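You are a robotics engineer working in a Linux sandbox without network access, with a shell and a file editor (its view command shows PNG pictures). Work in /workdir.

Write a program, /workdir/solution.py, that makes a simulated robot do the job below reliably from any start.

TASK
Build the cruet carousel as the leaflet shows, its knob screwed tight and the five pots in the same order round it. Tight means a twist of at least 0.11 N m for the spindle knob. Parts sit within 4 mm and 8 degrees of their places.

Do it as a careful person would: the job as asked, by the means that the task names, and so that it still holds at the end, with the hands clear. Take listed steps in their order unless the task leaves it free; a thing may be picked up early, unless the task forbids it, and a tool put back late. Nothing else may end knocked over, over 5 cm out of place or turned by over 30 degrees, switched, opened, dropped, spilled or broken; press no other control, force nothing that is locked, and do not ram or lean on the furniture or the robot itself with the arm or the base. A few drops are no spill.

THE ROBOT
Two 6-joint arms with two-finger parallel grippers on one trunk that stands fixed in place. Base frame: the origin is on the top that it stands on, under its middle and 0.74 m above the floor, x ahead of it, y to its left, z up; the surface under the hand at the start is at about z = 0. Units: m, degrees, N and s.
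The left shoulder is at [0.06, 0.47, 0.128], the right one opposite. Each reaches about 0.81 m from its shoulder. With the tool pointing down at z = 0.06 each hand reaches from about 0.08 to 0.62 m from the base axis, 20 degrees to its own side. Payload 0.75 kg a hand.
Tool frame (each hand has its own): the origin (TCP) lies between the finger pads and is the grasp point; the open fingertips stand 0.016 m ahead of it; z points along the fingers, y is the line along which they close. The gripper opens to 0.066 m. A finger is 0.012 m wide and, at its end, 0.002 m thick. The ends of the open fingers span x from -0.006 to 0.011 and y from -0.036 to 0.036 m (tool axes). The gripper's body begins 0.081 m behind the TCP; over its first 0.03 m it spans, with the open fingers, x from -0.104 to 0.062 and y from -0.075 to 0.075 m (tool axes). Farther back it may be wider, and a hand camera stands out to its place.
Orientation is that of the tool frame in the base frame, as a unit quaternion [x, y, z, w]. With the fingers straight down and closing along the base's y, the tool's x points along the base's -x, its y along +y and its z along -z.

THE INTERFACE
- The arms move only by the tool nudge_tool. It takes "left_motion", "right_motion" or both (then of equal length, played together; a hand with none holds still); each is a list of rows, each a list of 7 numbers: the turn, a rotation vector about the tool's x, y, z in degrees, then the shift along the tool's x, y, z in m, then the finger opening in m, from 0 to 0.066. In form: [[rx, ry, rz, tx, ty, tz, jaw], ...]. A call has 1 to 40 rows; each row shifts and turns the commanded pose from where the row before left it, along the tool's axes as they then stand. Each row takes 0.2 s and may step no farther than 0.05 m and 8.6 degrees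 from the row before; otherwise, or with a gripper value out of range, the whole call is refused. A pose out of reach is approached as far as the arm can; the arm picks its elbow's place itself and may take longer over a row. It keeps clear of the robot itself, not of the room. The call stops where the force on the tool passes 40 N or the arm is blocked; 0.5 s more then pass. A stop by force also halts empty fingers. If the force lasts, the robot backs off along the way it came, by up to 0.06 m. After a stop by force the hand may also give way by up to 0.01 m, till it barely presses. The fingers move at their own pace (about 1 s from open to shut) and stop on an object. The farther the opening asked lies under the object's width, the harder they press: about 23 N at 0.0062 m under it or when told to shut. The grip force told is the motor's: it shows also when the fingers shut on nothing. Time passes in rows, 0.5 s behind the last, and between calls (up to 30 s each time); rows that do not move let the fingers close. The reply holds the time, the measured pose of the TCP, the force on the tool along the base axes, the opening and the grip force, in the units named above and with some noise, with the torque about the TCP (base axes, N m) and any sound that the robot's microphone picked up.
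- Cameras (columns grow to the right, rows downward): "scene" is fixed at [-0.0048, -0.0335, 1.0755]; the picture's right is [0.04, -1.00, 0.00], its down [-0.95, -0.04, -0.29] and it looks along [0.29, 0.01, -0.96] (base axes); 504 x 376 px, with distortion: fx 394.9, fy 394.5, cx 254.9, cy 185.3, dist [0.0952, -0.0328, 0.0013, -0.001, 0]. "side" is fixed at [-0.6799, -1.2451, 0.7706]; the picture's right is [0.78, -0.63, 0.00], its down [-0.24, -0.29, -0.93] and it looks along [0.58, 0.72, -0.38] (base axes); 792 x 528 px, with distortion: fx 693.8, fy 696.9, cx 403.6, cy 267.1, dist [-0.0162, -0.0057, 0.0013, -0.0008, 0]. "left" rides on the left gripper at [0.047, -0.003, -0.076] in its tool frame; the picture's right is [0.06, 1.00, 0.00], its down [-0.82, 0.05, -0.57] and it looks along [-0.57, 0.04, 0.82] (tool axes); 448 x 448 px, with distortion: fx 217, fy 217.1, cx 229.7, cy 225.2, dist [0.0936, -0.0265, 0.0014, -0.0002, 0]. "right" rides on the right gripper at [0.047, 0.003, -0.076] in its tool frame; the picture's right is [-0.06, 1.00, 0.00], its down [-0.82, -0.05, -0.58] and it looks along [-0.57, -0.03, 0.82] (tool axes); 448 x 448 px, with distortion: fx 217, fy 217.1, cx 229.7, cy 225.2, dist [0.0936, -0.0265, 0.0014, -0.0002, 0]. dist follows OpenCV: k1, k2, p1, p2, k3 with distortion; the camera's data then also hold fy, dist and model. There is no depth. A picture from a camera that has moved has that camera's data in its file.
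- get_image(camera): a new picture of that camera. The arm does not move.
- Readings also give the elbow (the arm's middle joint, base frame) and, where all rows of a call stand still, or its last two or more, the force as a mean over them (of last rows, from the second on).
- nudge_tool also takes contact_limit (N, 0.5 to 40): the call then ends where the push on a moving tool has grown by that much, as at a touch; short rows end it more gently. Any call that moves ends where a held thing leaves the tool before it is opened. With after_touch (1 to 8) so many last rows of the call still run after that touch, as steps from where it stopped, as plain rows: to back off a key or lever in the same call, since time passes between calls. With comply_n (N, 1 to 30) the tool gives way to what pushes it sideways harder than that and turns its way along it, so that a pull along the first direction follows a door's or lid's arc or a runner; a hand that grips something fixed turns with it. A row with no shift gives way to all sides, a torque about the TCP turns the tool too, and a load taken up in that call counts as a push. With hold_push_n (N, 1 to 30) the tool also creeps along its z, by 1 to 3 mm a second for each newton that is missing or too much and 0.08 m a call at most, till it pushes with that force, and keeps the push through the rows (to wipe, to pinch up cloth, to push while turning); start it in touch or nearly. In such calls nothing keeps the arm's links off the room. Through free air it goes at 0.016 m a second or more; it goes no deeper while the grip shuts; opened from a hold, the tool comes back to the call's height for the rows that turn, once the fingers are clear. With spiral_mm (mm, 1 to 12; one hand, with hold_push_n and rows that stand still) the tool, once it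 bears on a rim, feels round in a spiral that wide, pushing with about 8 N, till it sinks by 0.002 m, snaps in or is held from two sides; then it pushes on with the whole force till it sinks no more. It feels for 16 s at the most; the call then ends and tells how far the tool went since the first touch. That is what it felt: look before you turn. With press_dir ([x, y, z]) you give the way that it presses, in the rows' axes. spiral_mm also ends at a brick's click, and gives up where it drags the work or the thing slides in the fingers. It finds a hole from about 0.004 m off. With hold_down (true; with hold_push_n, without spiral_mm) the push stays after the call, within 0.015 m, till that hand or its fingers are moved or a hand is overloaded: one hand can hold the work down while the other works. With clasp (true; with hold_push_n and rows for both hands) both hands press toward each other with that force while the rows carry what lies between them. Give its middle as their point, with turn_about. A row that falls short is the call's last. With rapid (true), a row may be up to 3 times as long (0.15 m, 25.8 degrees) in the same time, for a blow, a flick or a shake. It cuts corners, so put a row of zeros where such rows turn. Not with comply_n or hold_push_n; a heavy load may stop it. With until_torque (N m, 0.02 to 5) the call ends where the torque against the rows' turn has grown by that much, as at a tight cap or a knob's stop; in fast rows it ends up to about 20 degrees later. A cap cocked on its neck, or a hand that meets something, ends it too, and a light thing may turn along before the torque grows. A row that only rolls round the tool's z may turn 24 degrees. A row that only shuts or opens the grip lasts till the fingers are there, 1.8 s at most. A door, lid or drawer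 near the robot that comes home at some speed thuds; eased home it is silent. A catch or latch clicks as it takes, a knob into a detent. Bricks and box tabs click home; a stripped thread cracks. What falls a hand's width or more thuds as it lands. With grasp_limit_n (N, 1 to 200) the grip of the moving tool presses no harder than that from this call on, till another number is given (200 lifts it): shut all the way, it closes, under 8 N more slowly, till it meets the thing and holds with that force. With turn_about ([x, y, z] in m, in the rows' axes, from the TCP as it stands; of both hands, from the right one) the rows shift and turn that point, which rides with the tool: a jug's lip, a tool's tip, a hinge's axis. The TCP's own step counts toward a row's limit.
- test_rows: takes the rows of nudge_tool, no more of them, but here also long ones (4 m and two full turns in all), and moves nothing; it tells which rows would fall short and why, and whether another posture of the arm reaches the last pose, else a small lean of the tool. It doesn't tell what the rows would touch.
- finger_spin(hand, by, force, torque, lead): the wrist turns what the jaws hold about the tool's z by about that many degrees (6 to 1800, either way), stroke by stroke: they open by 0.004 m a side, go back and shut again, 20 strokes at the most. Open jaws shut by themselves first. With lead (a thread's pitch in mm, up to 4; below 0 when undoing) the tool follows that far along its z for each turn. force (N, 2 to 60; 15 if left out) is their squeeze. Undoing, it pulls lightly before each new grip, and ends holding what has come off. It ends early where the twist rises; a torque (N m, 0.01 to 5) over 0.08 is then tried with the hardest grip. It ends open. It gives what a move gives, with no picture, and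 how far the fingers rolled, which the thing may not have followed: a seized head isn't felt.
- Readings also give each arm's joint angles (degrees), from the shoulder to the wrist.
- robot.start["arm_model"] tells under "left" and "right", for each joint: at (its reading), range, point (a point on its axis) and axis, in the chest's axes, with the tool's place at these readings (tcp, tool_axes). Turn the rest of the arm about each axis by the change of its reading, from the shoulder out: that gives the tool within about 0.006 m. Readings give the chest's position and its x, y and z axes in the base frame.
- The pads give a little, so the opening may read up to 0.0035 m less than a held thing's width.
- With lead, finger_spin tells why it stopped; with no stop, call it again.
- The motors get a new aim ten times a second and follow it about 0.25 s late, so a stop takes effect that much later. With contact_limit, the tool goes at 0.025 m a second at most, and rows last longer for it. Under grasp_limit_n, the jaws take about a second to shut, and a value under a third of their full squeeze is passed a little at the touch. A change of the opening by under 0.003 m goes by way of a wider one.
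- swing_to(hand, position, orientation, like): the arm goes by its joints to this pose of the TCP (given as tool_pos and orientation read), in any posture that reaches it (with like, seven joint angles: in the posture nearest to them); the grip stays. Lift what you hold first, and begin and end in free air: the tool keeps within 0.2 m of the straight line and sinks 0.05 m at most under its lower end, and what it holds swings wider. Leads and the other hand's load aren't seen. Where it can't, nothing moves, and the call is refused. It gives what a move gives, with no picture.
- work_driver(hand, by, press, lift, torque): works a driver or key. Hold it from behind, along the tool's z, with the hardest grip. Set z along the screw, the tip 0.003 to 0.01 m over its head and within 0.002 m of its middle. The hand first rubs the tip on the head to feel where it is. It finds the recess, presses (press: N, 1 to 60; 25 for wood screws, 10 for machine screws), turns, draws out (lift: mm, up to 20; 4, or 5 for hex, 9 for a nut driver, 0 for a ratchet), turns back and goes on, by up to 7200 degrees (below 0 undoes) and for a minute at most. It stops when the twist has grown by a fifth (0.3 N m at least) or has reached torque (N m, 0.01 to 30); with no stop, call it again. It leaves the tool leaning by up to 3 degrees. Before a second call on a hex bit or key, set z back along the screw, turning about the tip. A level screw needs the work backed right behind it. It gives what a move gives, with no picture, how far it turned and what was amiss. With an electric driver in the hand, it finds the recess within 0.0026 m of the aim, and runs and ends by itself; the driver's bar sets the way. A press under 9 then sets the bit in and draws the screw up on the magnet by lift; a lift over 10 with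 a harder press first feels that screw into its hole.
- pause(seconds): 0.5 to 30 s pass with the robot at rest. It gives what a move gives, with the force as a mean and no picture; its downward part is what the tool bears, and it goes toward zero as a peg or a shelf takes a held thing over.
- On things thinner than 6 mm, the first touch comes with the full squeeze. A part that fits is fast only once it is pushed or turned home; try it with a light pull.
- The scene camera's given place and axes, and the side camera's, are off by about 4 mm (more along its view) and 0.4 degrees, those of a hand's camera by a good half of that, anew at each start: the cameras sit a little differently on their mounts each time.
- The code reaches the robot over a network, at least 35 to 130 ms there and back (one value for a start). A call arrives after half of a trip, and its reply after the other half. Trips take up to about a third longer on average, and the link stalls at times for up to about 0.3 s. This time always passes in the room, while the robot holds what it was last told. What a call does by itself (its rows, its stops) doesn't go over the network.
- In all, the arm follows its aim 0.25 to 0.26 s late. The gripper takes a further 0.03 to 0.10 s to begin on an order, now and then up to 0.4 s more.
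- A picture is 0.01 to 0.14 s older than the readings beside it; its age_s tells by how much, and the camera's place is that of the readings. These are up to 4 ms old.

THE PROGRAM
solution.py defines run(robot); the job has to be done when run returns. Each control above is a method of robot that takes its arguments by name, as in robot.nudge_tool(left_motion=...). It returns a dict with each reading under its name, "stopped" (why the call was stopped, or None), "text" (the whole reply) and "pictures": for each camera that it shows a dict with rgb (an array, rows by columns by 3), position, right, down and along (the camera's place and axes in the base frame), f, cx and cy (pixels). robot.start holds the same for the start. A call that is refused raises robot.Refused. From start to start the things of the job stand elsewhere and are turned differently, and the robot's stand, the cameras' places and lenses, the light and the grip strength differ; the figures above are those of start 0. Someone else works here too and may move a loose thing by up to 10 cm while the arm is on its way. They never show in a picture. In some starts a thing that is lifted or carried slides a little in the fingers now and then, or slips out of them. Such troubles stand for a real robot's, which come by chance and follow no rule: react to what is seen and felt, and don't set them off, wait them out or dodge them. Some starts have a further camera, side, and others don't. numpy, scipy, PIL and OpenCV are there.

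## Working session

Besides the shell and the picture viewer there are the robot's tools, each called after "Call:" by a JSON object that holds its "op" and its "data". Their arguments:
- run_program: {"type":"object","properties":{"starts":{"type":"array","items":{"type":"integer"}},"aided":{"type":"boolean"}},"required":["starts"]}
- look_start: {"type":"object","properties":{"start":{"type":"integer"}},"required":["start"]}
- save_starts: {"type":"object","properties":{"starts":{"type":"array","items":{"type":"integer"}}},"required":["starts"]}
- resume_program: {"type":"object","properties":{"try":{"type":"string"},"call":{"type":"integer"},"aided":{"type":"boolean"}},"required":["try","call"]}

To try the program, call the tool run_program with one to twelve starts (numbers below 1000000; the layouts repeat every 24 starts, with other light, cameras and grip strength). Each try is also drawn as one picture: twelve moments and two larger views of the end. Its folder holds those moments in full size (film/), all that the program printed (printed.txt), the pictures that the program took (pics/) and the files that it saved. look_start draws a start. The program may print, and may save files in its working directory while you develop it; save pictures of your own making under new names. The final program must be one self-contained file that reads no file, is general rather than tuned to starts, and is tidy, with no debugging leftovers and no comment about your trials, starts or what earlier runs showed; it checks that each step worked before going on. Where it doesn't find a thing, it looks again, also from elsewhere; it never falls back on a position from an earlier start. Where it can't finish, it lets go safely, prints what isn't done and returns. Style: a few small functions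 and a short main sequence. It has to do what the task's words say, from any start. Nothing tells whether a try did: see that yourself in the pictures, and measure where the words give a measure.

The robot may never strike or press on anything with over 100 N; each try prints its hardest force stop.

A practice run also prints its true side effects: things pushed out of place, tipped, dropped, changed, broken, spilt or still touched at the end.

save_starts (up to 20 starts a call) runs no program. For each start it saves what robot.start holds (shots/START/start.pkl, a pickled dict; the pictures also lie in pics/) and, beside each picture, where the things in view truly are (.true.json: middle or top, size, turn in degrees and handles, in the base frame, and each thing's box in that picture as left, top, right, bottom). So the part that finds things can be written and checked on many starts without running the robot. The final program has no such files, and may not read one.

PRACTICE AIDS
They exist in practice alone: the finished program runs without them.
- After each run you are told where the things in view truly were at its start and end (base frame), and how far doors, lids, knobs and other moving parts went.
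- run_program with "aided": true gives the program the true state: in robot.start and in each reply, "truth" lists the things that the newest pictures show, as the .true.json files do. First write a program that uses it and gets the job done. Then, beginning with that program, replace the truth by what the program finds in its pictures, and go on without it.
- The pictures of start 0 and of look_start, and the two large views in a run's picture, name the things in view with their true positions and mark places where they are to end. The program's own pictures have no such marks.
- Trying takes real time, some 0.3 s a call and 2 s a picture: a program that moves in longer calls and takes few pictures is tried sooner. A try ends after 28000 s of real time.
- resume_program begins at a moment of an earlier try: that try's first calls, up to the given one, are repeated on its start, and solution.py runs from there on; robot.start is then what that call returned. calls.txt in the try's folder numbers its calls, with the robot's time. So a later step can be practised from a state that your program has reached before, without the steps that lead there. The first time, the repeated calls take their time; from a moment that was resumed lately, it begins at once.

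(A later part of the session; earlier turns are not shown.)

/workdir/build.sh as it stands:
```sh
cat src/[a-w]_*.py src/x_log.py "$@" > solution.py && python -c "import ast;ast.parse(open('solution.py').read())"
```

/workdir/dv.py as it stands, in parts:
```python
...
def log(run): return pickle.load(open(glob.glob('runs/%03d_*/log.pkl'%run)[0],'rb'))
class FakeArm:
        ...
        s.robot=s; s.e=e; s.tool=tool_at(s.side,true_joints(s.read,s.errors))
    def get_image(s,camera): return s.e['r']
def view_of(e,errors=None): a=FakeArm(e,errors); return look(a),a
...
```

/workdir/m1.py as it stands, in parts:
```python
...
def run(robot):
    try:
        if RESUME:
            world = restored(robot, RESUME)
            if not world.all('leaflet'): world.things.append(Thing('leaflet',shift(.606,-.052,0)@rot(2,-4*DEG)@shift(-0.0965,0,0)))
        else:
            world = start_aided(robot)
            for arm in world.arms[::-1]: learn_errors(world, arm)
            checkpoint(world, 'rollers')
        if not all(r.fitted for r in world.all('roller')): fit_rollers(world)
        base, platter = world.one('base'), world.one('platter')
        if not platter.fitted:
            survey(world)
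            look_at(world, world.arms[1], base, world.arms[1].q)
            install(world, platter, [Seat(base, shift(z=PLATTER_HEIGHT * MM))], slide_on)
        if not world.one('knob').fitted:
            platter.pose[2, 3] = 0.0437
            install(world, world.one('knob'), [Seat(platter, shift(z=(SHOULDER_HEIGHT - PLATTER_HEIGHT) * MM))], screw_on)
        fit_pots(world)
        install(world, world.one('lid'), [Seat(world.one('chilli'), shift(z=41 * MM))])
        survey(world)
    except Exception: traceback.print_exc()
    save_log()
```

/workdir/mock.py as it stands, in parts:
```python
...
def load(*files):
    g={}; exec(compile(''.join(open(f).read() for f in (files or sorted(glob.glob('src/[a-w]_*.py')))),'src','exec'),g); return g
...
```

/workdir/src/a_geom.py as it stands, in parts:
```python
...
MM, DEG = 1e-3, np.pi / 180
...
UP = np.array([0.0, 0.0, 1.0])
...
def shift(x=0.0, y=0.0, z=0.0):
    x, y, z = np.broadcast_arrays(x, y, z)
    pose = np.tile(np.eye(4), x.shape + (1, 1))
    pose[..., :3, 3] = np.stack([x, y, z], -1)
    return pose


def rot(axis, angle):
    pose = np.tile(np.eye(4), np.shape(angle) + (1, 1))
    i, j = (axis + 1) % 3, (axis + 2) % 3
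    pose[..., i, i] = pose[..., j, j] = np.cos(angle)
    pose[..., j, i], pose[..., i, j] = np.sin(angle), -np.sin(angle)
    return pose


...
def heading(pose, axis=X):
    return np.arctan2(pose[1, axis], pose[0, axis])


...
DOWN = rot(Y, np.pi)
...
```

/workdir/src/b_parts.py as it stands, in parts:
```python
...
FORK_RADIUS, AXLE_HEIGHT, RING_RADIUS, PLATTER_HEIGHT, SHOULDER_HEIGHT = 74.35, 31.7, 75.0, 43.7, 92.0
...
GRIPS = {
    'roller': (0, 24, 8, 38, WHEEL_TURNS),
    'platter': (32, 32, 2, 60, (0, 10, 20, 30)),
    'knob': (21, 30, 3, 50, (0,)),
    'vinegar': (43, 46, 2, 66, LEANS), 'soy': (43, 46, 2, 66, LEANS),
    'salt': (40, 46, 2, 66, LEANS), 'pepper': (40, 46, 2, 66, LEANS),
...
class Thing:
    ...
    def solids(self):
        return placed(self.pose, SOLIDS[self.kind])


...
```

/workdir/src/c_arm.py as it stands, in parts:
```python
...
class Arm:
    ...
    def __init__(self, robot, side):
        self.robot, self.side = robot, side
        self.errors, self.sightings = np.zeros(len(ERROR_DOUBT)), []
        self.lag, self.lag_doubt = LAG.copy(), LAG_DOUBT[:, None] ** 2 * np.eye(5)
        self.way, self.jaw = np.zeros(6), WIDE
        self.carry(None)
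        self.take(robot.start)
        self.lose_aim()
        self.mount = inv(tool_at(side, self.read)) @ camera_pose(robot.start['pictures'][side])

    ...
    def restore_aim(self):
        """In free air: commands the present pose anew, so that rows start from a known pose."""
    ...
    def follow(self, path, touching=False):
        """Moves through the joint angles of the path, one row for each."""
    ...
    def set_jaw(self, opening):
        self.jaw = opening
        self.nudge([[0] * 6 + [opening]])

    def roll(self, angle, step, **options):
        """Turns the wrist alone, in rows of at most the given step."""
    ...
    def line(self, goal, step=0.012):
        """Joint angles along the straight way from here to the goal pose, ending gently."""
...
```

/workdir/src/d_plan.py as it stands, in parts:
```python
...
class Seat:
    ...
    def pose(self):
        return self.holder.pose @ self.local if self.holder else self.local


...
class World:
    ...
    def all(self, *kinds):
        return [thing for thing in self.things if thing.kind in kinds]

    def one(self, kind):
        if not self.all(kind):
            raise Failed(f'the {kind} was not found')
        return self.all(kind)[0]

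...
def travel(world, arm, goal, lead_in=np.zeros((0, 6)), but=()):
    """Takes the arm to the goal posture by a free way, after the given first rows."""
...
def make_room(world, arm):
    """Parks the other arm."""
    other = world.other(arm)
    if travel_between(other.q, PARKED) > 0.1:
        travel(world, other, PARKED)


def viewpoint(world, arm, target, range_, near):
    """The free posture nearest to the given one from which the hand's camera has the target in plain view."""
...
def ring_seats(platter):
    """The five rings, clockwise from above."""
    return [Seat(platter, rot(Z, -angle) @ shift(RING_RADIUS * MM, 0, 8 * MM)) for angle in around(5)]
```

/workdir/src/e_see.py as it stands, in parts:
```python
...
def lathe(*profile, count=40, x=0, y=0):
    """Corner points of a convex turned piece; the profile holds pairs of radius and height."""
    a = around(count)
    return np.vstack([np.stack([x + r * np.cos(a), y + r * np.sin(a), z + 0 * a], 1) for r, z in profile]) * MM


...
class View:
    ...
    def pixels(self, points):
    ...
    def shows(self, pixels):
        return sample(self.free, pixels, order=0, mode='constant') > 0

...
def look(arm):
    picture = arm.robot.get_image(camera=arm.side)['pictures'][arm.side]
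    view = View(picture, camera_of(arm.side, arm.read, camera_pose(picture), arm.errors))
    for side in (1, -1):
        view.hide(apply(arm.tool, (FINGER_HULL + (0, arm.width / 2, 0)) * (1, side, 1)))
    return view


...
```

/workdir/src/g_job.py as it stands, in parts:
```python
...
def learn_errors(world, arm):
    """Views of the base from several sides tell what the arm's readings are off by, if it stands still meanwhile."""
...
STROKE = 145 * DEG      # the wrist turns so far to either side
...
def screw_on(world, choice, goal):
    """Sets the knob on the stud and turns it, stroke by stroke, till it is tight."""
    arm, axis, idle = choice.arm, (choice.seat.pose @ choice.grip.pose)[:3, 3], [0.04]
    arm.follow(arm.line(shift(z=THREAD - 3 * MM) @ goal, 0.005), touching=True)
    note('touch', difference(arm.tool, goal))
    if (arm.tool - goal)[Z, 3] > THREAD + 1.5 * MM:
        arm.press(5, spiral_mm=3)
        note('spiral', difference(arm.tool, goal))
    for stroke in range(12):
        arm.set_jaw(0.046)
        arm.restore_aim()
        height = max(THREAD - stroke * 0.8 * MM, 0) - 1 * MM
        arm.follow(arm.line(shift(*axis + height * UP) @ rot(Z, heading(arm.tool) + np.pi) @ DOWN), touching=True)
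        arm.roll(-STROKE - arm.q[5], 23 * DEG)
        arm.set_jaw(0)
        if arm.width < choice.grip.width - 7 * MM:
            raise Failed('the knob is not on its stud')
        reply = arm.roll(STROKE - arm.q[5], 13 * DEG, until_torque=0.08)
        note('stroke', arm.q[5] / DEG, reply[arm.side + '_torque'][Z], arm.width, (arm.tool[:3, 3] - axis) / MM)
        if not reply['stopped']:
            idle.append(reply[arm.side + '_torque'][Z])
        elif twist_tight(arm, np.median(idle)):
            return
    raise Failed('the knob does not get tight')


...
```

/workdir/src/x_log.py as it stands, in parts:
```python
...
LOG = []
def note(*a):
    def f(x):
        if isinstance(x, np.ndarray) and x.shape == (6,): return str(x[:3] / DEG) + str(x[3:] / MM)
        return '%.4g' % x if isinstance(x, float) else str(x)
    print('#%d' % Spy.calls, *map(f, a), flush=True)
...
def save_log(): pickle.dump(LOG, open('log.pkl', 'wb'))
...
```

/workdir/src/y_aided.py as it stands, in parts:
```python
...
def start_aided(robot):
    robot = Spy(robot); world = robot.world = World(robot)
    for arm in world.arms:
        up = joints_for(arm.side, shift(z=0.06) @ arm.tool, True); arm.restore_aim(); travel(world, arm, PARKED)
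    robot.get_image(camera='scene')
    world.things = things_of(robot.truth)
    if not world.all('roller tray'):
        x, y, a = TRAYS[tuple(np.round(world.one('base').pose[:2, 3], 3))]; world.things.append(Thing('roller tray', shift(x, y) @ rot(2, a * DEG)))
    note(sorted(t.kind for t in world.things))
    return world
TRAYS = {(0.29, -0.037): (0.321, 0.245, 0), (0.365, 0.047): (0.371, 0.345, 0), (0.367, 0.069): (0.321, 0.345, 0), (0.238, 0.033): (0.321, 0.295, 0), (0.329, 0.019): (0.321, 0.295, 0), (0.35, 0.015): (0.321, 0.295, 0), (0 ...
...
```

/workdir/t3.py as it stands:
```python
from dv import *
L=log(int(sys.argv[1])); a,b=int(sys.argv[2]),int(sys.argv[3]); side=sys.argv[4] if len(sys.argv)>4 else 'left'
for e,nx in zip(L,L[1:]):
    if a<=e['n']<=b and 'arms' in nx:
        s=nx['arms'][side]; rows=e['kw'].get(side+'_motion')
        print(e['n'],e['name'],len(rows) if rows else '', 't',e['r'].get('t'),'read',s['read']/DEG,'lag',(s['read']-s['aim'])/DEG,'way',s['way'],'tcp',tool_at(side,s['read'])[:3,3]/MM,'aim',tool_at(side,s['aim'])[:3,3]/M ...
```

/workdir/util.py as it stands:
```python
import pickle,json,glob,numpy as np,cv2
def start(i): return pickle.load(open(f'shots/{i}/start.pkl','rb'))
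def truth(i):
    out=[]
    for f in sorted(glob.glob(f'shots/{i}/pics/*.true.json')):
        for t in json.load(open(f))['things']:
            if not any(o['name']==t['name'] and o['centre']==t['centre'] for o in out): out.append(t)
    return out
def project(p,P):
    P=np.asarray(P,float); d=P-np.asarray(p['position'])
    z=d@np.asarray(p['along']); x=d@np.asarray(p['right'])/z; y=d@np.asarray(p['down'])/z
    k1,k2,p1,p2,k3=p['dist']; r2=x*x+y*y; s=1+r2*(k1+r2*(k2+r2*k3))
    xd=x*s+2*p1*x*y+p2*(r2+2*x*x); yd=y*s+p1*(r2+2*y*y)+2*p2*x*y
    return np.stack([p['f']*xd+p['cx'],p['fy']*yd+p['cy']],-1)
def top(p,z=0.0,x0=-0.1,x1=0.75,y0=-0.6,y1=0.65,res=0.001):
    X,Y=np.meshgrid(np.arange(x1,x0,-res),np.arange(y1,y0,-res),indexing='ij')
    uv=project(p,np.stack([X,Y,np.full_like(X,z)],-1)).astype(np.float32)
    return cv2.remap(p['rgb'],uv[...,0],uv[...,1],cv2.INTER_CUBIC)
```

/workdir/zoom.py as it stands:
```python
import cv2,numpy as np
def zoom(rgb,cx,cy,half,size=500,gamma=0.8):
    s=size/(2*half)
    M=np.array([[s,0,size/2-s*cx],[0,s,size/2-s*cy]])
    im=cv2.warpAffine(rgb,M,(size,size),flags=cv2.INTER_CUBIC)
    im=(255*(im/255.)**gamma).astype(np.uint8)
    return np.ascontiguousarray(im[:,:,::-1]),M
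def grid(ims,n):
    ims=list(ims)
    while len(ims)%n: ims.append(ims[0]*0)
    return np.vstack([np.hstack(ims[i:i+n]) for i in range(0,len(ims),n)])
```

```bash
cd /workdir; cut -c1-200 runs/016*/printed.txt | head -90
```

```text
#161 checkpoint 161_knob
#163 choice knob right 1.191 0 0 True
#167 pick error [ 0.24  0.09 -0.04][0.38 0.17 0.61]
#168 width 0.0261
#170 fit platter 0.9764 552 [ 0.03 -0.03 -0.64][-1.04 -0.43 -1.97]
#170 held knob off [-0.68  0.19 -0.3 ] slip in tool [-1.09  0.33  0.17] axis 70.35 0
#171 before trim [-0.05  0.14  0.22][ 0.07  0.04 -1.79]
#171 hover error [-0.05  0.14  0.22][ 0.07  0.04 -1.79]
#172 touch [-0.11 -0.17 -0.13][ 0.04 -0.36  4.47]
#177 stroke 144.2 0.05 0.0287 [-1.08  1.86  7.1 ]
#182 stroke 144.1 0.03 0.0259 [ 0.07 -4.26 -0.6 ]
#187 stroke 144 0.06 0.0279 [-3.45  4.93  6.12]
#192 stroke 144.6 0.05 0.0259 [-2.83  0.22 -2.17]
#197 stroke 144.3 0.08 0.0285 [-2.29  1.34  5.94]
#202 stroke 144.3 0.02 0.0257 [-2.35  0.11 -5.63]
#207 stroke 144.3 0.08 0.0284 [1.33 1.49 3.09]
#212 STOPPED nudge_tool stopped in row 16 (right hand): the torque grew by the amount asked; the commanded pose is now the measured one
#212 stroke 47.01 -0.16 0.0272 [ 1.32 -2.06 -1.07]
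#217 twist 0.05 [0.1  0.15 0.17 0.18 0.21]
#222 seated knob [ 2.68 -2.19 -1.  ] 1
#222 checkpoint 222_vinegar
#225 choice vinegar left 1.954 0 20 True
#230 pick error [0.08 0.24 0.43][ 1.64  0.17 -0.94]
#231 width 0.0445
#233 fit platter 0.7874 381 [  0.06  -0.19 -24.85][ 1.97 -0.15 -2.41]
#233 held vinegar off [-0.72  1.04 -0.3 ] slip in tool [-0.63  1.42  0.84] axis -73.23 0
#235 fit platter 0.8568 377 [ 0.19  0.4  -0.1 ][ 0.55  0.04 -2.  ]
#235 held vinegar off [-0.16  1.08 -0.3 ] slip in tool [-1.16  2.1   0.84] axis -44.02 0
#236 before trim [0.36 0.01 0.24][-0.62  1.95  2.19]
#239 hover error [ 0.12 -0.08  0.2 ][-0.83  1.26  4.1 ]
#240 put error [ 0.22 -0.07  0.04][-0.49  1.63 -1.41]
#244 seated vinegar [ 1.71  1.18 -1.7 ] 1
#244 checkpoint 244_soy
#246 choice soy left 3.358 0 20 True
#250 pick error [-0.01 -0.03  0.01][-0.37 -0.33  2.1 ]
#251 width 0.0444
#254 fit platter 0.9345 168 [-0.34  0.59  0.33][ 0.55 -0.72 -0.56]
#254 held soy off [ 0.38  0.36 -0.3 ] slip in tool [ 2.3  -1.2   7.09] axis -74.32 0
#255 before trim [ 0.2  -0.01  0.08][1.54 1.09 0.59]
#257 hover error [-0.12 -0.12  0.17][0.9  0.09 0.92]
#258 put error [ 0.02  0.11 -0.2 ][-0.6  -0.73  3.55]
#262 seated soy [ 3.6  -1.85 -1.7 ] 1
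#262 checkpoint 262_pepper
#264 choice pepper left -0.4025 0 0 True
#268 pick error [ 0.15  0.03 -0.29][-0.19 -0.59  0.44]
#269 width 0.0443
#271 fit platter 0.9428 507 [-0.    0.06  0.89][-0.98 -1.3  -2.31]
#271 held pepper off [-1.6   0.06 -0.3 ] slip in tool [-0.62  1.01  1.83] axis -87.29 0
#272 before trim [ 0.14  0.09 -0.23][0.7  0.99 0.4 ]
#275 hover error [0.07 0.08 0.1 ][ 0.42  0.14 -1.49]
#276 put error [-0.31 -0.03 -0.02][-0.77 -0.74  0.18]
#280 seated pepper [ 0.31  0.06 -1.7 ] 1
#280 checkpoint 280_salt
#282 choice salt left -0.3682 0 0 True
#286 pick error [ 0.   -0.2  -0.39][ 0.07  0.55 -0.7 ]
#287 width 0.0441
#289 fit platter 1 173 [ 0.09 -0.25 -0.07][ 0.72 -0.1  -2.18]
#289 held salt off [-0.88 -1.04 -0.3 ] slip in tool [0.39 0.83 0.55] axis -100.5 0
#290 before trim [ 0.3  -0.04 -0.25][-0.68  1.01  0.21]
#293 hover error [0.21 0.02 0.2 ][ 0.37  0.95 -2.2 ]
#294 put error [ 0.   -0.03 -0.27][-0.13 -0.14 -0.3 ]
#298 seated salt [ 0.73  0.73 -1.7 ] 1
#298 checkpoint 298_chilli
#300 choice chilli left 2.178 0 20 True
#304 pick error [-0.27 -0.21  0.58][ 1.41 -1.34 -1.22]
#305 width 0.044
#307 fit platter 1 73 [ 0.41 -0.65  0.18][-0.81  2.32 -1.55]
#307 held chilli off [-1.69  1.28 -0.3 ] slip in tool [-1.33  0.77 -1.73] axis -164.9 0
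#308 before trim [ 0.3  -0.13 -0.15][-0.54 -0.13  0.38]
#308 hover error [ 0.3  -0.13 -0.15][-0.54 -0.13  0.38]
#309 put error [-0.56  0.13 -0.21][ 2.34 -1.21  3.61]
#313 seated chilli [ 0.19 -1.47  2.3 ] 1
#313 checkpoint 313_lid
#316 choice lid right 0.2505 0 0 True
#320 pick error [-0.05  0.08 -0.08][ 0.15  0.13 -0.42]
#321 width 0.0145
#323 held lid off [0. 0. 0.] slip in tool [ 1.48 -1.49  1.04] axis -173.2 0
#324 before trim [ 0.02  0.01 -0.24][ 0.66  0.76 -0.39]
#327 hover error [-0.14  0.05 -0.34][-0.18 -0.79  1.92]
#328 put error [ 0.11 -0.16 -0.23][0.84 0.72 0.12]
#332 seated lid [ 0.  0. -6.] 1
```

```bash
cd /workdir && python t3.py 16 171 214 right | cut -c1-210
```

```text
171 nudge_tool 4 t 387.9 read [60.61 28.41 68.58  2.   84.83 -4.7 ] lag [-0.15  2.7  -0.18 -0.08  0.3  -0.48] way [ 1.  1.  1. -1. -1.  1.] tcp [292.91 -42.28 127.07] aim [291.49 -41.67 149.08]
172 nudge_tool 4 t 389.3 read [60.71 28.52 70.07  1.71 83.12 -4.2 ] lag [-0.09  0.34 -0.5  -0.31  0.82 -0.17] way [ 1.  1.  1. -1. -1.  1.] tcp [292.91 -42.69 118.27] aim [291.68 -41.12 118.61]
173 nudge_tool 1 t 390.3 read [60.84 28.85 70.13  1.82 82.85 -4.1 ] lag [ 0.04  0.67 -0.44 -0.2   0.56 -0.07] way [-1. -1. -1.  1.  1. -1.] tcp [291.93 -41.47 115.18] aim [291.68 -41.12 118.61]
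174 nudge_tool 2 t 391.3 read [60.63 28.35 70.16  2.01 83.17 -4.2 ] lag [   0.16    2.55    0.83   -0.24   -0.07 -150.68] way [-1. -1. -1.  1.  1. -1.] tcp [292.34 -42.95 119.38] aim [294.28 -40.58 145.48]
175 nudge_tool 7 t 393.3 read [  60.55   28.22   69.61    2.12   83.35 -143.3 ] lag [   0.08    2.43    0.29   -0.13    0.11 -289.78] way [-1. -1. -1.  1.  1. -1.] tcp [293.44 -41.57 123.27] aim [294.28 -40.58 
176 nudge_tool 1 t 394.5 read [  60.44   28.2    69.61    2.02   83.26 -143.8 ] lag [  -0.03    2.4     0.29   -0.24    0.02 -290.28] way [-1. -1. -1.  1.  1. -1.] tcp [294.74 -41.96 123.46] aim [294.28 -40.58 
177 nudge_tool 23 t 402.4 read [ 60.66  28.11  69.83   2.39  83.07 145.8 ] lag [ 0.2   2.32  0.51  0.13 -0.17 -0.68] way [-1. -1. -1.  1.  1. -1.] tcp [291.82 -40.64 123.07] aim [294.28 -40.58 145.48]
178 nudge_tool 1 t 403.6 read [ 60.53  28.11  69.84   2.41  83.08 146.2 ] lag [ 0.06  2.31  0.52  0.16 -0.16 -0.28] way [ 1.  1.  1. -1.  1. -1.] tcp [292.74 -41.24 123.07] aim [294.28 -40.58 145.48]
179 nudge_tool 2 t 404.6 read [ 60.58  28.14  70.54   2.19  83.17 146.4 ] lag [-0.1   0.19  0.22 -0.   -0.1   0.13] way [ 1.  1.  1. -1.  1. -1.] tcp [291.42 -44.25 119.18] aim [290.96 -43.26 121.97]
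180 nudge_tool 13 t 407.8 read [  60.63   28.38   70.64    2.21   83.19 -142.5 ] lag [  -0.05    0.44    0.32    0.02   -0.07 -288.77] way [ 1.  1.  1. -1.  1. -1.] tcp [290.65 -44.44 116.66] aim [290.96 -43.26
181 nudge_tool 1 t 409.0 read [  60.84   28.41   70.58    2.12   83.13 -143.  ] lag [   0.16    0.47    0.26   -0.07   -0.13 -289.27] way [ 1.  1.  1. -1.  1. -1.] tcp [289.62 -43.39 116.67] aim [290.96 -43.26 
182 nudge_tool 23 t 417.0 read [ 60.34  28.64  70.46   2.07  83.68 145.7 ] lag [-0.35  0.69  0.14 -0.12  0.42 -0.57] way [ 1.  1.  1. -1.  1. -1.] tcp [292.81 -46.73 115.48] aim [290.96 -43.26 121.97]
183 nudge_tool 1 t 418.1 read [ 60.61  28.62  70.47   2.11  83.5  146.3 ] lag [-0.07  0.67  0.15 -0.09  0.23  0.03] way [-1. -1. -1. -1. -1. -1.] tcp [290.94 -45.03 115.57] aim [290.96 -43.26 121.97]
184 nudge_tool 2 t 419.1 read [ 60.63  28.34  70.45   2.11  82.77 146.3 ] lag [ 0.16  2.49  0.9  -0.06  0.22 -0.09] way [-1. -1. -1. -1. -1. -1.] tcp [292.14 -42.65 117.98] aim [295.32 -39.38 143.92]
185 nudge_tool 13 t 422.4 read [  60.51   28.16   70.08    2.2    82.49 -143.  ] lag [   0.04    2.31    0.54    0.04   -0.06 -289.39] way [-1. -1. -1. -1. -1. -1.] tcp [294.04 -40.73 121.38] aim [295.32 -39.38
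186 nudge_tool 1 t 423.6 read [  60.21   28.14   69.97    2.     82.59 -143.3 ] lag [  -0.26    2.29    0.43   -0.16    0.04 -289.69] way [-1. -1. -1. -1. -1. -1.] tcp [296.94 -42.23 122.08] aim [295.32 -39.38 
187 nudge_tool 23 t 432.5 read [ 61.03  28.07  70.11   2.51  82.27 145.6 ] lag [ 0.56  2.22  0.56  0.34 -0.28 -0.79] way [-1. -1. -1. -1. -1. -1.] tcp [289.54 -37.55 122.05] aim [295.32 -39.38 143.92]
188 nudge_tool 1 t 433.5 read [ 60.52  28.06  70.05   2.41  82.36 146.  ] lag [ 0.05  2.21  0.51  0.24 -0.18 -0.39] way [ 1.  1.  1. -1.  1.  1.] tcp [293.63 -39.85 122.38] aim [295.32 -39.38 143.92]
189 nudge_tool 2 t 434.4 read [ 60.57  28.14  70.66   2.09  82.58 146.  ] lag [-0.11  0.14  0.13  0.1  -0.25 -0.51] way [ 1.  1.  1. -1.  1.  1.] tcp [292.52 -43.13 118.48] aim [291.85 -43.13 120.33]
190 nudge_tool 13 t 437.6 read [  60.69   28.51   70.75    2.     82.79 -142.6 ] lag [   0.01    0.51    0.21    0.01   -0.04 -289.11] way [ 1.  1.  1. -1.  1.  1.] tcp [291.33 -43.83 114.96] aim [291.85 -43.13
191 nudge_tool 1 t 438.8 read [  60.88   28.55   70.7     1.99   82.63 -143.  ] lag [   0.2     0.54    0.16    0.01   -0.2  -289.51] way [ 1.  1.  1. -1.  1.  1.] tcp [290.3  -42.38 114.88] aim [291.85 -43.13 
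192 nudge_tool 23 t 447.8 read [ 60.79  28.7   70.65   2.3   82.69 146.2 ] lag [ 0.11  0.7   0.11  0.31 -0.14 -0.31] way [ 1.  1.  1. -1.  1.  1.] tcp [290.03 -42.23 113.86] aim [291.85 -43.13 120.33]
193 nudge_tool 1 t 449.0 read [ 60.71  28.69  70.72   2.2   82.67 146.3 ] lag [ 0.03  0.69  0.18  0.22 -0.16 -0.21] way [-1. -1. -1. -1.  1. -1.] tcp [290.83 -42.95 113.56] aim [291.85 -43.13 120.33]
194 nudge_tool 2 t 449.9 read [ 60.51  28.43  70.42   2.    82.75 146.2 ] lag [ 0.04  2.53  0.66  0.08 -0.1  -0.37] way [-1. -1. -1. -1.  1. -1.] tcp [293.42 -43.16 117.27] aim [295.1  -41.46 142.23]
195 nudge_tool 13 t 453.1 read [  60.49   28.05   70.11    1.8    82.84 -143.  ] lag [   0.02    2.15    0.35   -0.13   -0.01 -289.57] way [-1. -1. -1. -1.  1. -1.] tcp [294.71 -42.67 122.08] aim [295.1  -41.46
196 nudge_tool 1 t 454.3 read [  60.69   28.03   70.11    2.     82.85 -143.7 ] lag [   0.22    2.13    0.35    0.07   -0.   -290.27] way [-1. -1. -1. -1.  1. -1.] tcp [292.62 -41.56 122.27] aim [295.1  -41.46 
197 nudge_tool 23 t 464.7 read [ 60.84  27.94  70.33   2.18  82.76 145.9 ] lag [ 0.38  2.04  0.57  0.25 -0.09 -0.67] way [-1. -1. -1. -1.  1. -1.] tcp [290.61 -41.15 121.88] aim [295.1  -41.46 142.23]
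198 nudge_tool 1 t 465.8 read [ 60.53  27.93  69.99   2.11  82.91 146.4 ] lag [ 0.06  2.03  0.22  0.19  0.06 -0.17] way [ 1.  1.  1. -1. -1. -1.] tcp [293.65 -41.72 123.78] aim [295.1  -41.46 142.23]
199 nudge_tool 2 t 466.8 read [ 60.58  28.41  70.61   1.99  82.26 146.4 ] lag [-0.1   0.35 -0.14  0.08  0.12 -0.06] way [ 1.  1.  1. -1. -1. -1.] tcp [293.42 -42.15 116.46] aim [292.82 -41.98 118.69]
200 nudge_tool 13 t 470.0 read [  60.68   28.63   71.19    1.79   81.9  -142.5 ] lag [  -0.      0.58    0.43   -0.12   -0.23 -288.96] way [ 1.  1.  1. -1. -1. -1.] tcp [292.64 -43.22 111.57] aim [292.82 -41.98
201 nudge_tool 1 t 471.2 read [  60.75   28.67   71.17    1.82   81.97 -143.1 ] lag [   0.06    0.61    0.41   -0.09   -0.16 -289.56] way [ 1.  1.  1. -1. -1. -1.] tcp [291.95 -43.05 111.39] aim [292.82 -41.98 
202 nudge_tool 23 t 480.4 read [ 60.81  28.82  71.12   2.11  82.05 145.9 ] lag [ 0.13  0.77  0.36  0.2  -0.09 -0.56] way [ 1.  1.  1. -1. -1. -1.] tcp [290.53 -42.36 110.37] aim [292.82 -41.98 118.69]
203 nudge_tool 1 t 481.5 read [ 60.67  28.81  71.16   2.09  81.99 146.1 ] lag [-0.01  0.75  0.4   0.18 -0.15 -0.36] way [-1. -1. -1. -1.  1. -1.] tcp [291.63 -42.92 110.26] aim [292.82 -41.98 118.69]
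204 nudge_tool 2 t 482.5 read [ 60.52  28.6   70.62   2.11  82.27 146.2 ] lag [ 0.05  2.65  0.64  0.2  -0.16 -0.44] way [-1. -1. -1. -1.  1. -1.] tcp [293.43 -42.25 114.76] aim [295.48 -40.94 140.65]
205 nudge_tool 13 t 485.9 read [  60.5    28.32   70.26    2.     82.59 -143.1 ] lag [   0.03    2.36    0.28    0.1     0.17 -289.74] way [-1. -1. -1. -1.  1. -1.] tcp [294.14 -42.13 119.07] aim [295.48 -40.94
206 nudge_tool 1 t 487.1 read [  60.5    28.29   70.26    2.     82.56 -143.4 ] lag [   0.03    2.33    0.29    0.09    0.14 -290.04] way [-1. -1. -1. -1.  1. -1.] tcp [294.22 -42.05 119.29] aim [295.48 -40.94 
207 nudge_tool 23 t 496.2 read [ 60.54  28.1   70.63   2.02  81.87 145.9 ] lag [ 0.07  2.15  0.65  0.11 -0.55 -0.74] way [-1. -1. -1. -1.  1. -1.] tcp [294.24 -41.05 118.96] aim [295.48 -40.94 140.65]
208 nudge_tool 1 t 497.2 read [ 60.53  28.1   70.59   1.91  82.14 146.4 ] lag [ 0.06  2.14  0.61  0.01 -0.28 -0.24] way [ 1.  1. -1.  1.  1. -1.] tcp [294.23 -41.97 119.16] aim [295.48 -40.94 140.65]
209 nudge_tool 2 t 498.2 read [ 60.52  28.21  70.6    2.11  82.15 146.6 ] lag [-0.16  0.12  0.58 -0.15 -0.43 -0.01] way [ 1.  1. -1.  1.  1. -1.] tcp [293.73 -41.77 118.17] aim [292.57 -39.98 122.24]
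210 nudge_tool 13 t 501.4 read [  60.64   28.74   70.24    2.22   82.86 -142.6 ] lag [  -0.04    0.65    0.22   -0.04    0.29 -289.21] way [ 1.  1. -1.  1.  1. -1.] tcp [291.94 -41.96 115.58] aim [292.57 -39.98
211 nudge_tool 1 t 502.5 read [  60.25   28.75   70.25    1.98   82.87 -143.4 ] lag [  -0.43    0.65    0.23   -0.27    0.3  -290.01] way [ 1.  1. -1.  1.  1. -1.] tcp [295.52 -44.04 115.48] aim [292.57 -39.98 
212 nudge_tool 23 t 509.4 read [60.31 28.79 70.29  2.11 83.15 48.6 ] lag [  0.    0.    0.    0.    0.  -12.5] way [0. 0. 0. 0. 0. 0.] tcp [294.12 -44.57 114.96] aim [294.12 -44.57 114.96]
213 nudge_tool 1 t 510.2 read [60.34 28.79 70.3   2.08 83.15 49.4 ] lag [  0.03  -0.     0.01  -0.03   0.01 -11.7 ] way [0. 0. 0. 0. 0. 0.] tcp [294.   -44.55 114.96] aim [294.12 -44.57 114.96]
214 nudge_tool 1 t 510.9 read [60.34 28.79 70.3   2.08 83.15 51.5 ] lag [ 0.03 -0.    0.01 -0.03  0.01 -9.6 ] way [0. 0. 0. 0. 0. 0.] tcp [294.   -44.55 114.96] aim [294.12 -44.57 114.96]
```

View /workdir/runs/016_start0/film.png

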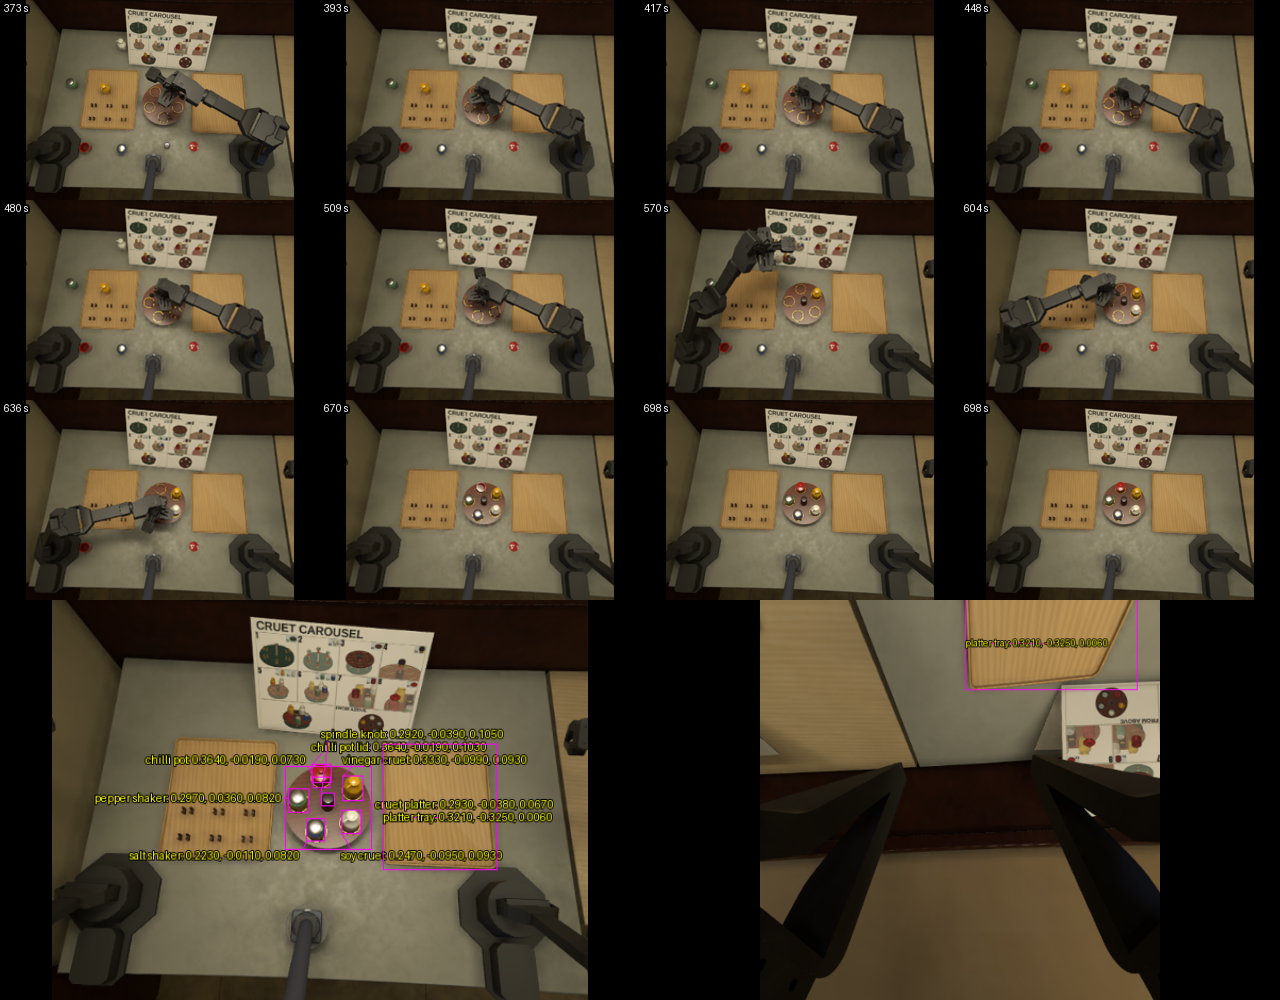

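```bash
cd /workdir && python - <<'E'
s=open('src/g_job.py').read()
a=s.index("    for stroke in range(12):"); b=s.index("        arm.roll(-STROKE")
s=s[:a]+'''    for _ in range(12):
        arm.set_jaw(0.046)
        if not arm.aim_known:
            arm.restore_aim()
            for height in (12 * MM, 2 * MM):
                arm.follow(arm.line(shift(*axis + height * UP) @ rot(Z, heading(arm.tool) + np.pi) @ DOWN), touching=True)
'''+s[b:]
s=s.replace("13 * DEG, until_torque=0.08","10 * DEG, until_torque=0.05")
open('src/g_job.py','w').write(s)
s=open('src/d_plan.py').read()
s=s.replace("shift(RING_RADIUS * MM, 0, 8 * MM)","shift(RING_RADIUS * MM, 0, 6 * MM)")
open('src/d_plan.py','w').write(s)
E
cat > t6.py <<'E'
from dv import *
ims=[]
for run in map(int,sys.argv[2:]):
  for e in log(run):
    if e['name']=='get_image' and e['kw']['camera']!='scene':
        im=e['r']['pictures'][e['kw']['camera']]['rgb'][:300,24:424,::-1].copy(); im=(255*(im/255.)**0.8).astype(np.uint8)
        cv2.putText(im,'%d/%d'%(run,e['n']),(3,295),0,0.5,(0,255,255),1); ims.append(im)
cv2.imwrite(sys.argv[1],cv2.resize(grid(ims,6),None,fx=.8,fy=.8,interpolation=cv2.INTER_AREA)); print(len(ims))
E
python t6.py v/m16.png 16
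```

```text
29
```

View /workdir/v/m16.png

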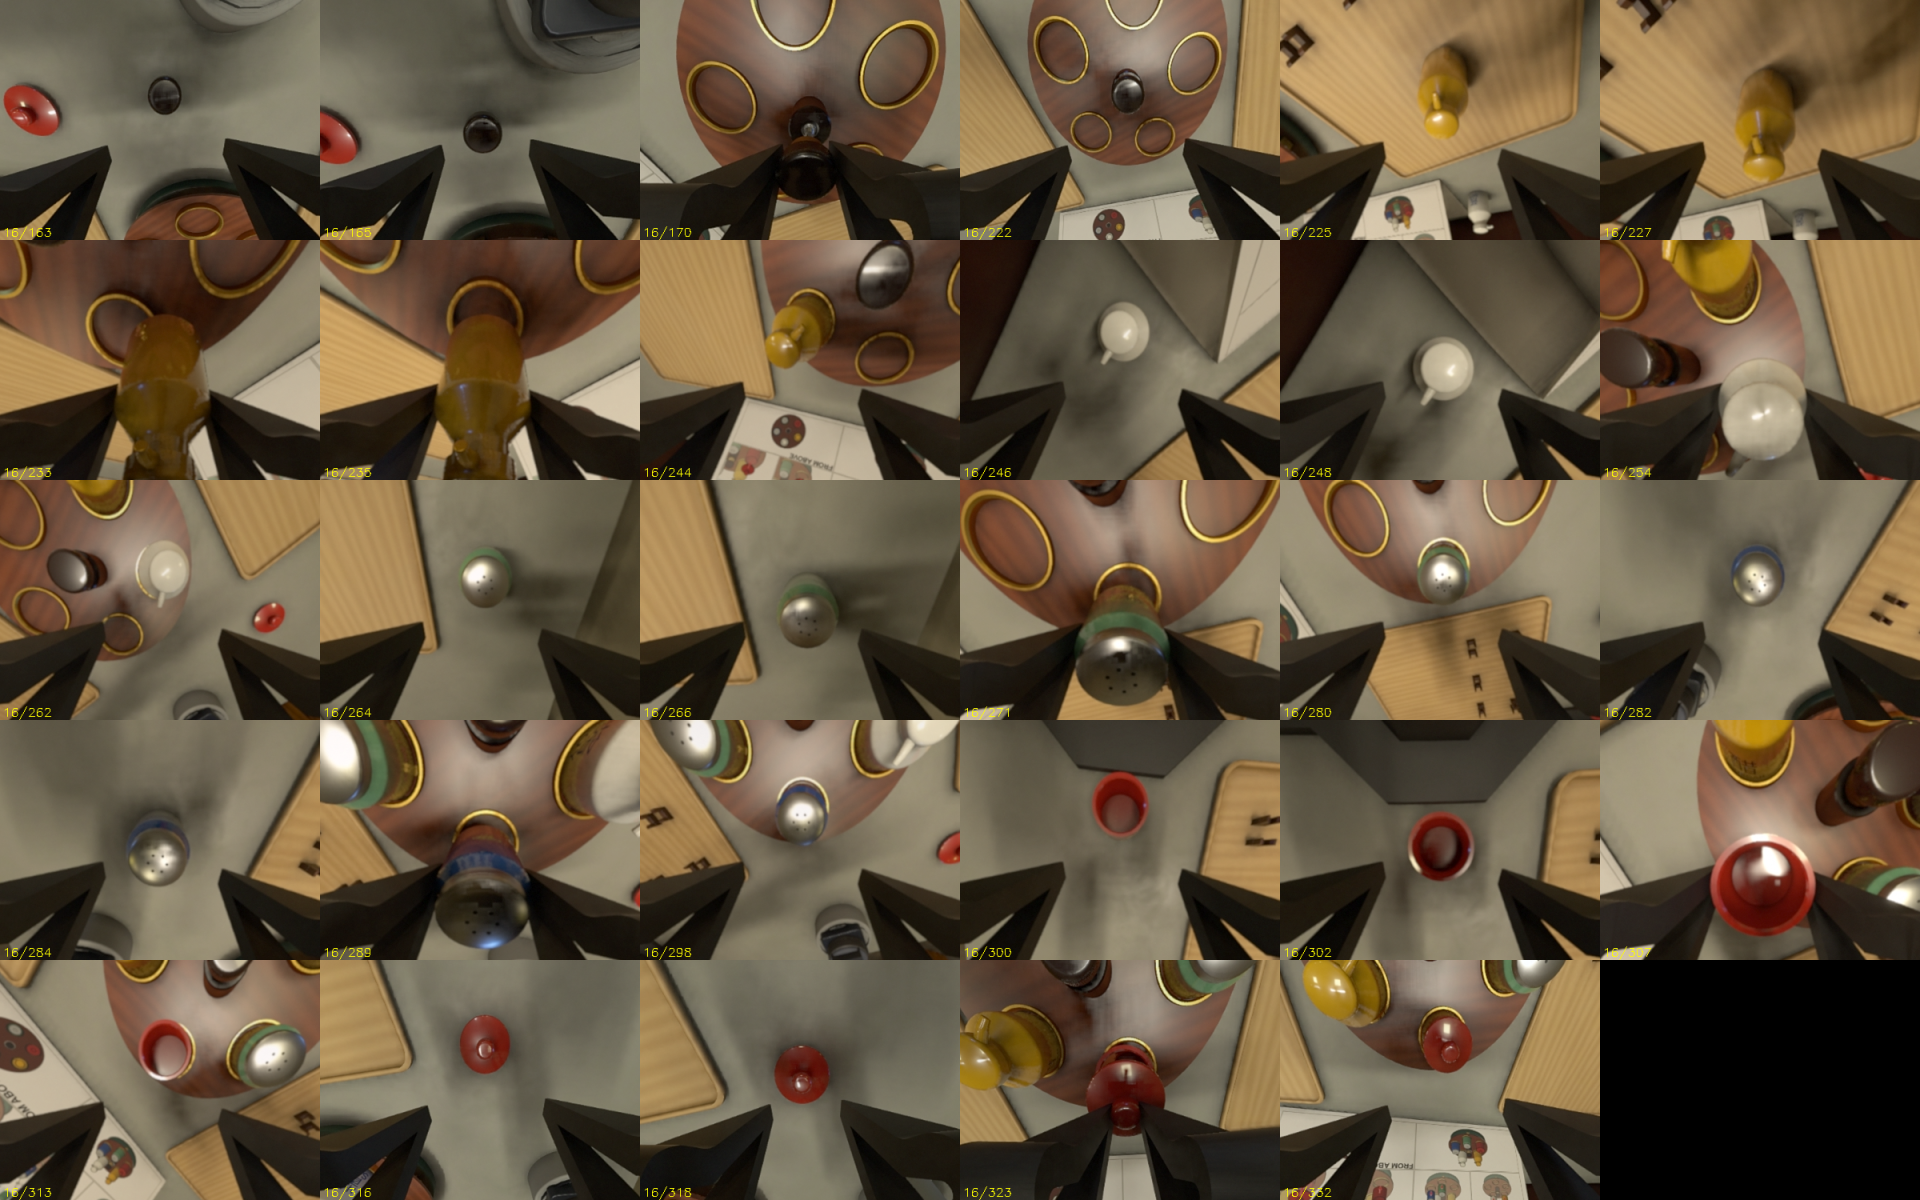

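```bash
cd /workdir && python - <<'E'
import mock,numpy as np
S=mock.load()
T={}
for i in range(24):
    w=mock.world(S,i)
    T[tuple(np.round(w.one('base').pose[:2,3],3).tolist())]=(i,w.all('leaflet') and np.round([*w.one('leaflet').pose[:2,3],S['heading'](w.one('leaflet').pose)],3).tolist())
print(T)
open('src/y_aided.py','a').write('LAYOUTS = %r\n'%T)
E
python - <<'E'
s=open('/workdir/src/y_aided.py').read()
s=s.replace("    note(sorted(t.kind for t in world.things))\n","""    if not world.all('leaflet'):
        x, y, a = LAYOUTS[tuple(np.round(world.one('base').pose[:2, 3], 3))][1] or (0.51, 0, 0); world.things.append(Thing('leaflet', shift(x, y) @ rot(2, a)))
""")
open('/workdir/src/y_aided.py','w').write(s)
E
cat > m4.py <<'E'
def run(robot):
    try:
        world = start_aided(robot)
        for arm in world.arms[::-1]: learn_errors(world, arm)
        for arm, ys in zip(world.arms, ((0.15, 0.3, 0.45), (0, -0.15, -0.3))):
            make_room(world, arm); views = []
            for i, x in enumerate((0.03, 0.18, 0.33, 0.48, 0.63)):
                for y in ys[::1 - 2 * (i % 2)]:
                    spot = np.array([x, y, 0.0])
                    if x > 0.45 and y < 0.1 or x < 0.1 and y > 0.4: continue
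                    if any(v.shows(v.pixels(spot + lathe((60, 0), count=6))).all() for v in views): continue
                    try: travel(world, arm, viewpoint(world, arm, spot, 0.36, arm.q))
                    except Failed as e: note(x, y, e); continue
                    views.append(look(arm)); LOG[-1]['tag'] = 'sweep'
            note(arm.side, len(views))
            for t in sorted(world.all(*GRIPS), key=lambda t: t.pose[0, 3]):
                if t.kind != 'platter' and (t.pose[1, 3] > 0) == (arm.side == 'left'):
                    try: travel(world, arm, viewpoint(world, arm, t.solids[0][0][:3, 3], 0.19, arm.q))
                    except Failed as e: note(t.kind, e); continue
                    look(arm); LOG[-1]['tag'] = t.kind
    except Exception: traceback.print_exc()
    save_log()
E
sh build.sh src/y_aided.py m4.py
```

```text
{(0.29, -0.037): (0, []), (0.304, -0.045): (1, []), (0.3, -0.051): (2, []), (0.365, 0.047): (3, []), (0.367, 0.069): (4, []), (0.318, -0.013): (5, []), (0.288, -0.025): (6, []), (0.393, 0.051): (7, []), (0.198, 0.007): (8, []), (0.238, 0.033): (9, []), (0.308, 0.01): (14, []), (0.329, 0.019): (11, []), (0.354, 0.038): (12, []), (0.35, 0.015): (13, []), (0.343, 0.029): (15, []), (0.356, 0.004): (16, []), (0.337, -0.015): (17, []), (0.23, 0.024): (18, []), (0.353, 0.052): (19, []), (0.227, 0.005): (20, []), (0.282, 0.066): (21, []), (0.305, -0.061): (22, [0.507, -0.008, -0.07]), (0.283, -0.005): (23, [])}
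```

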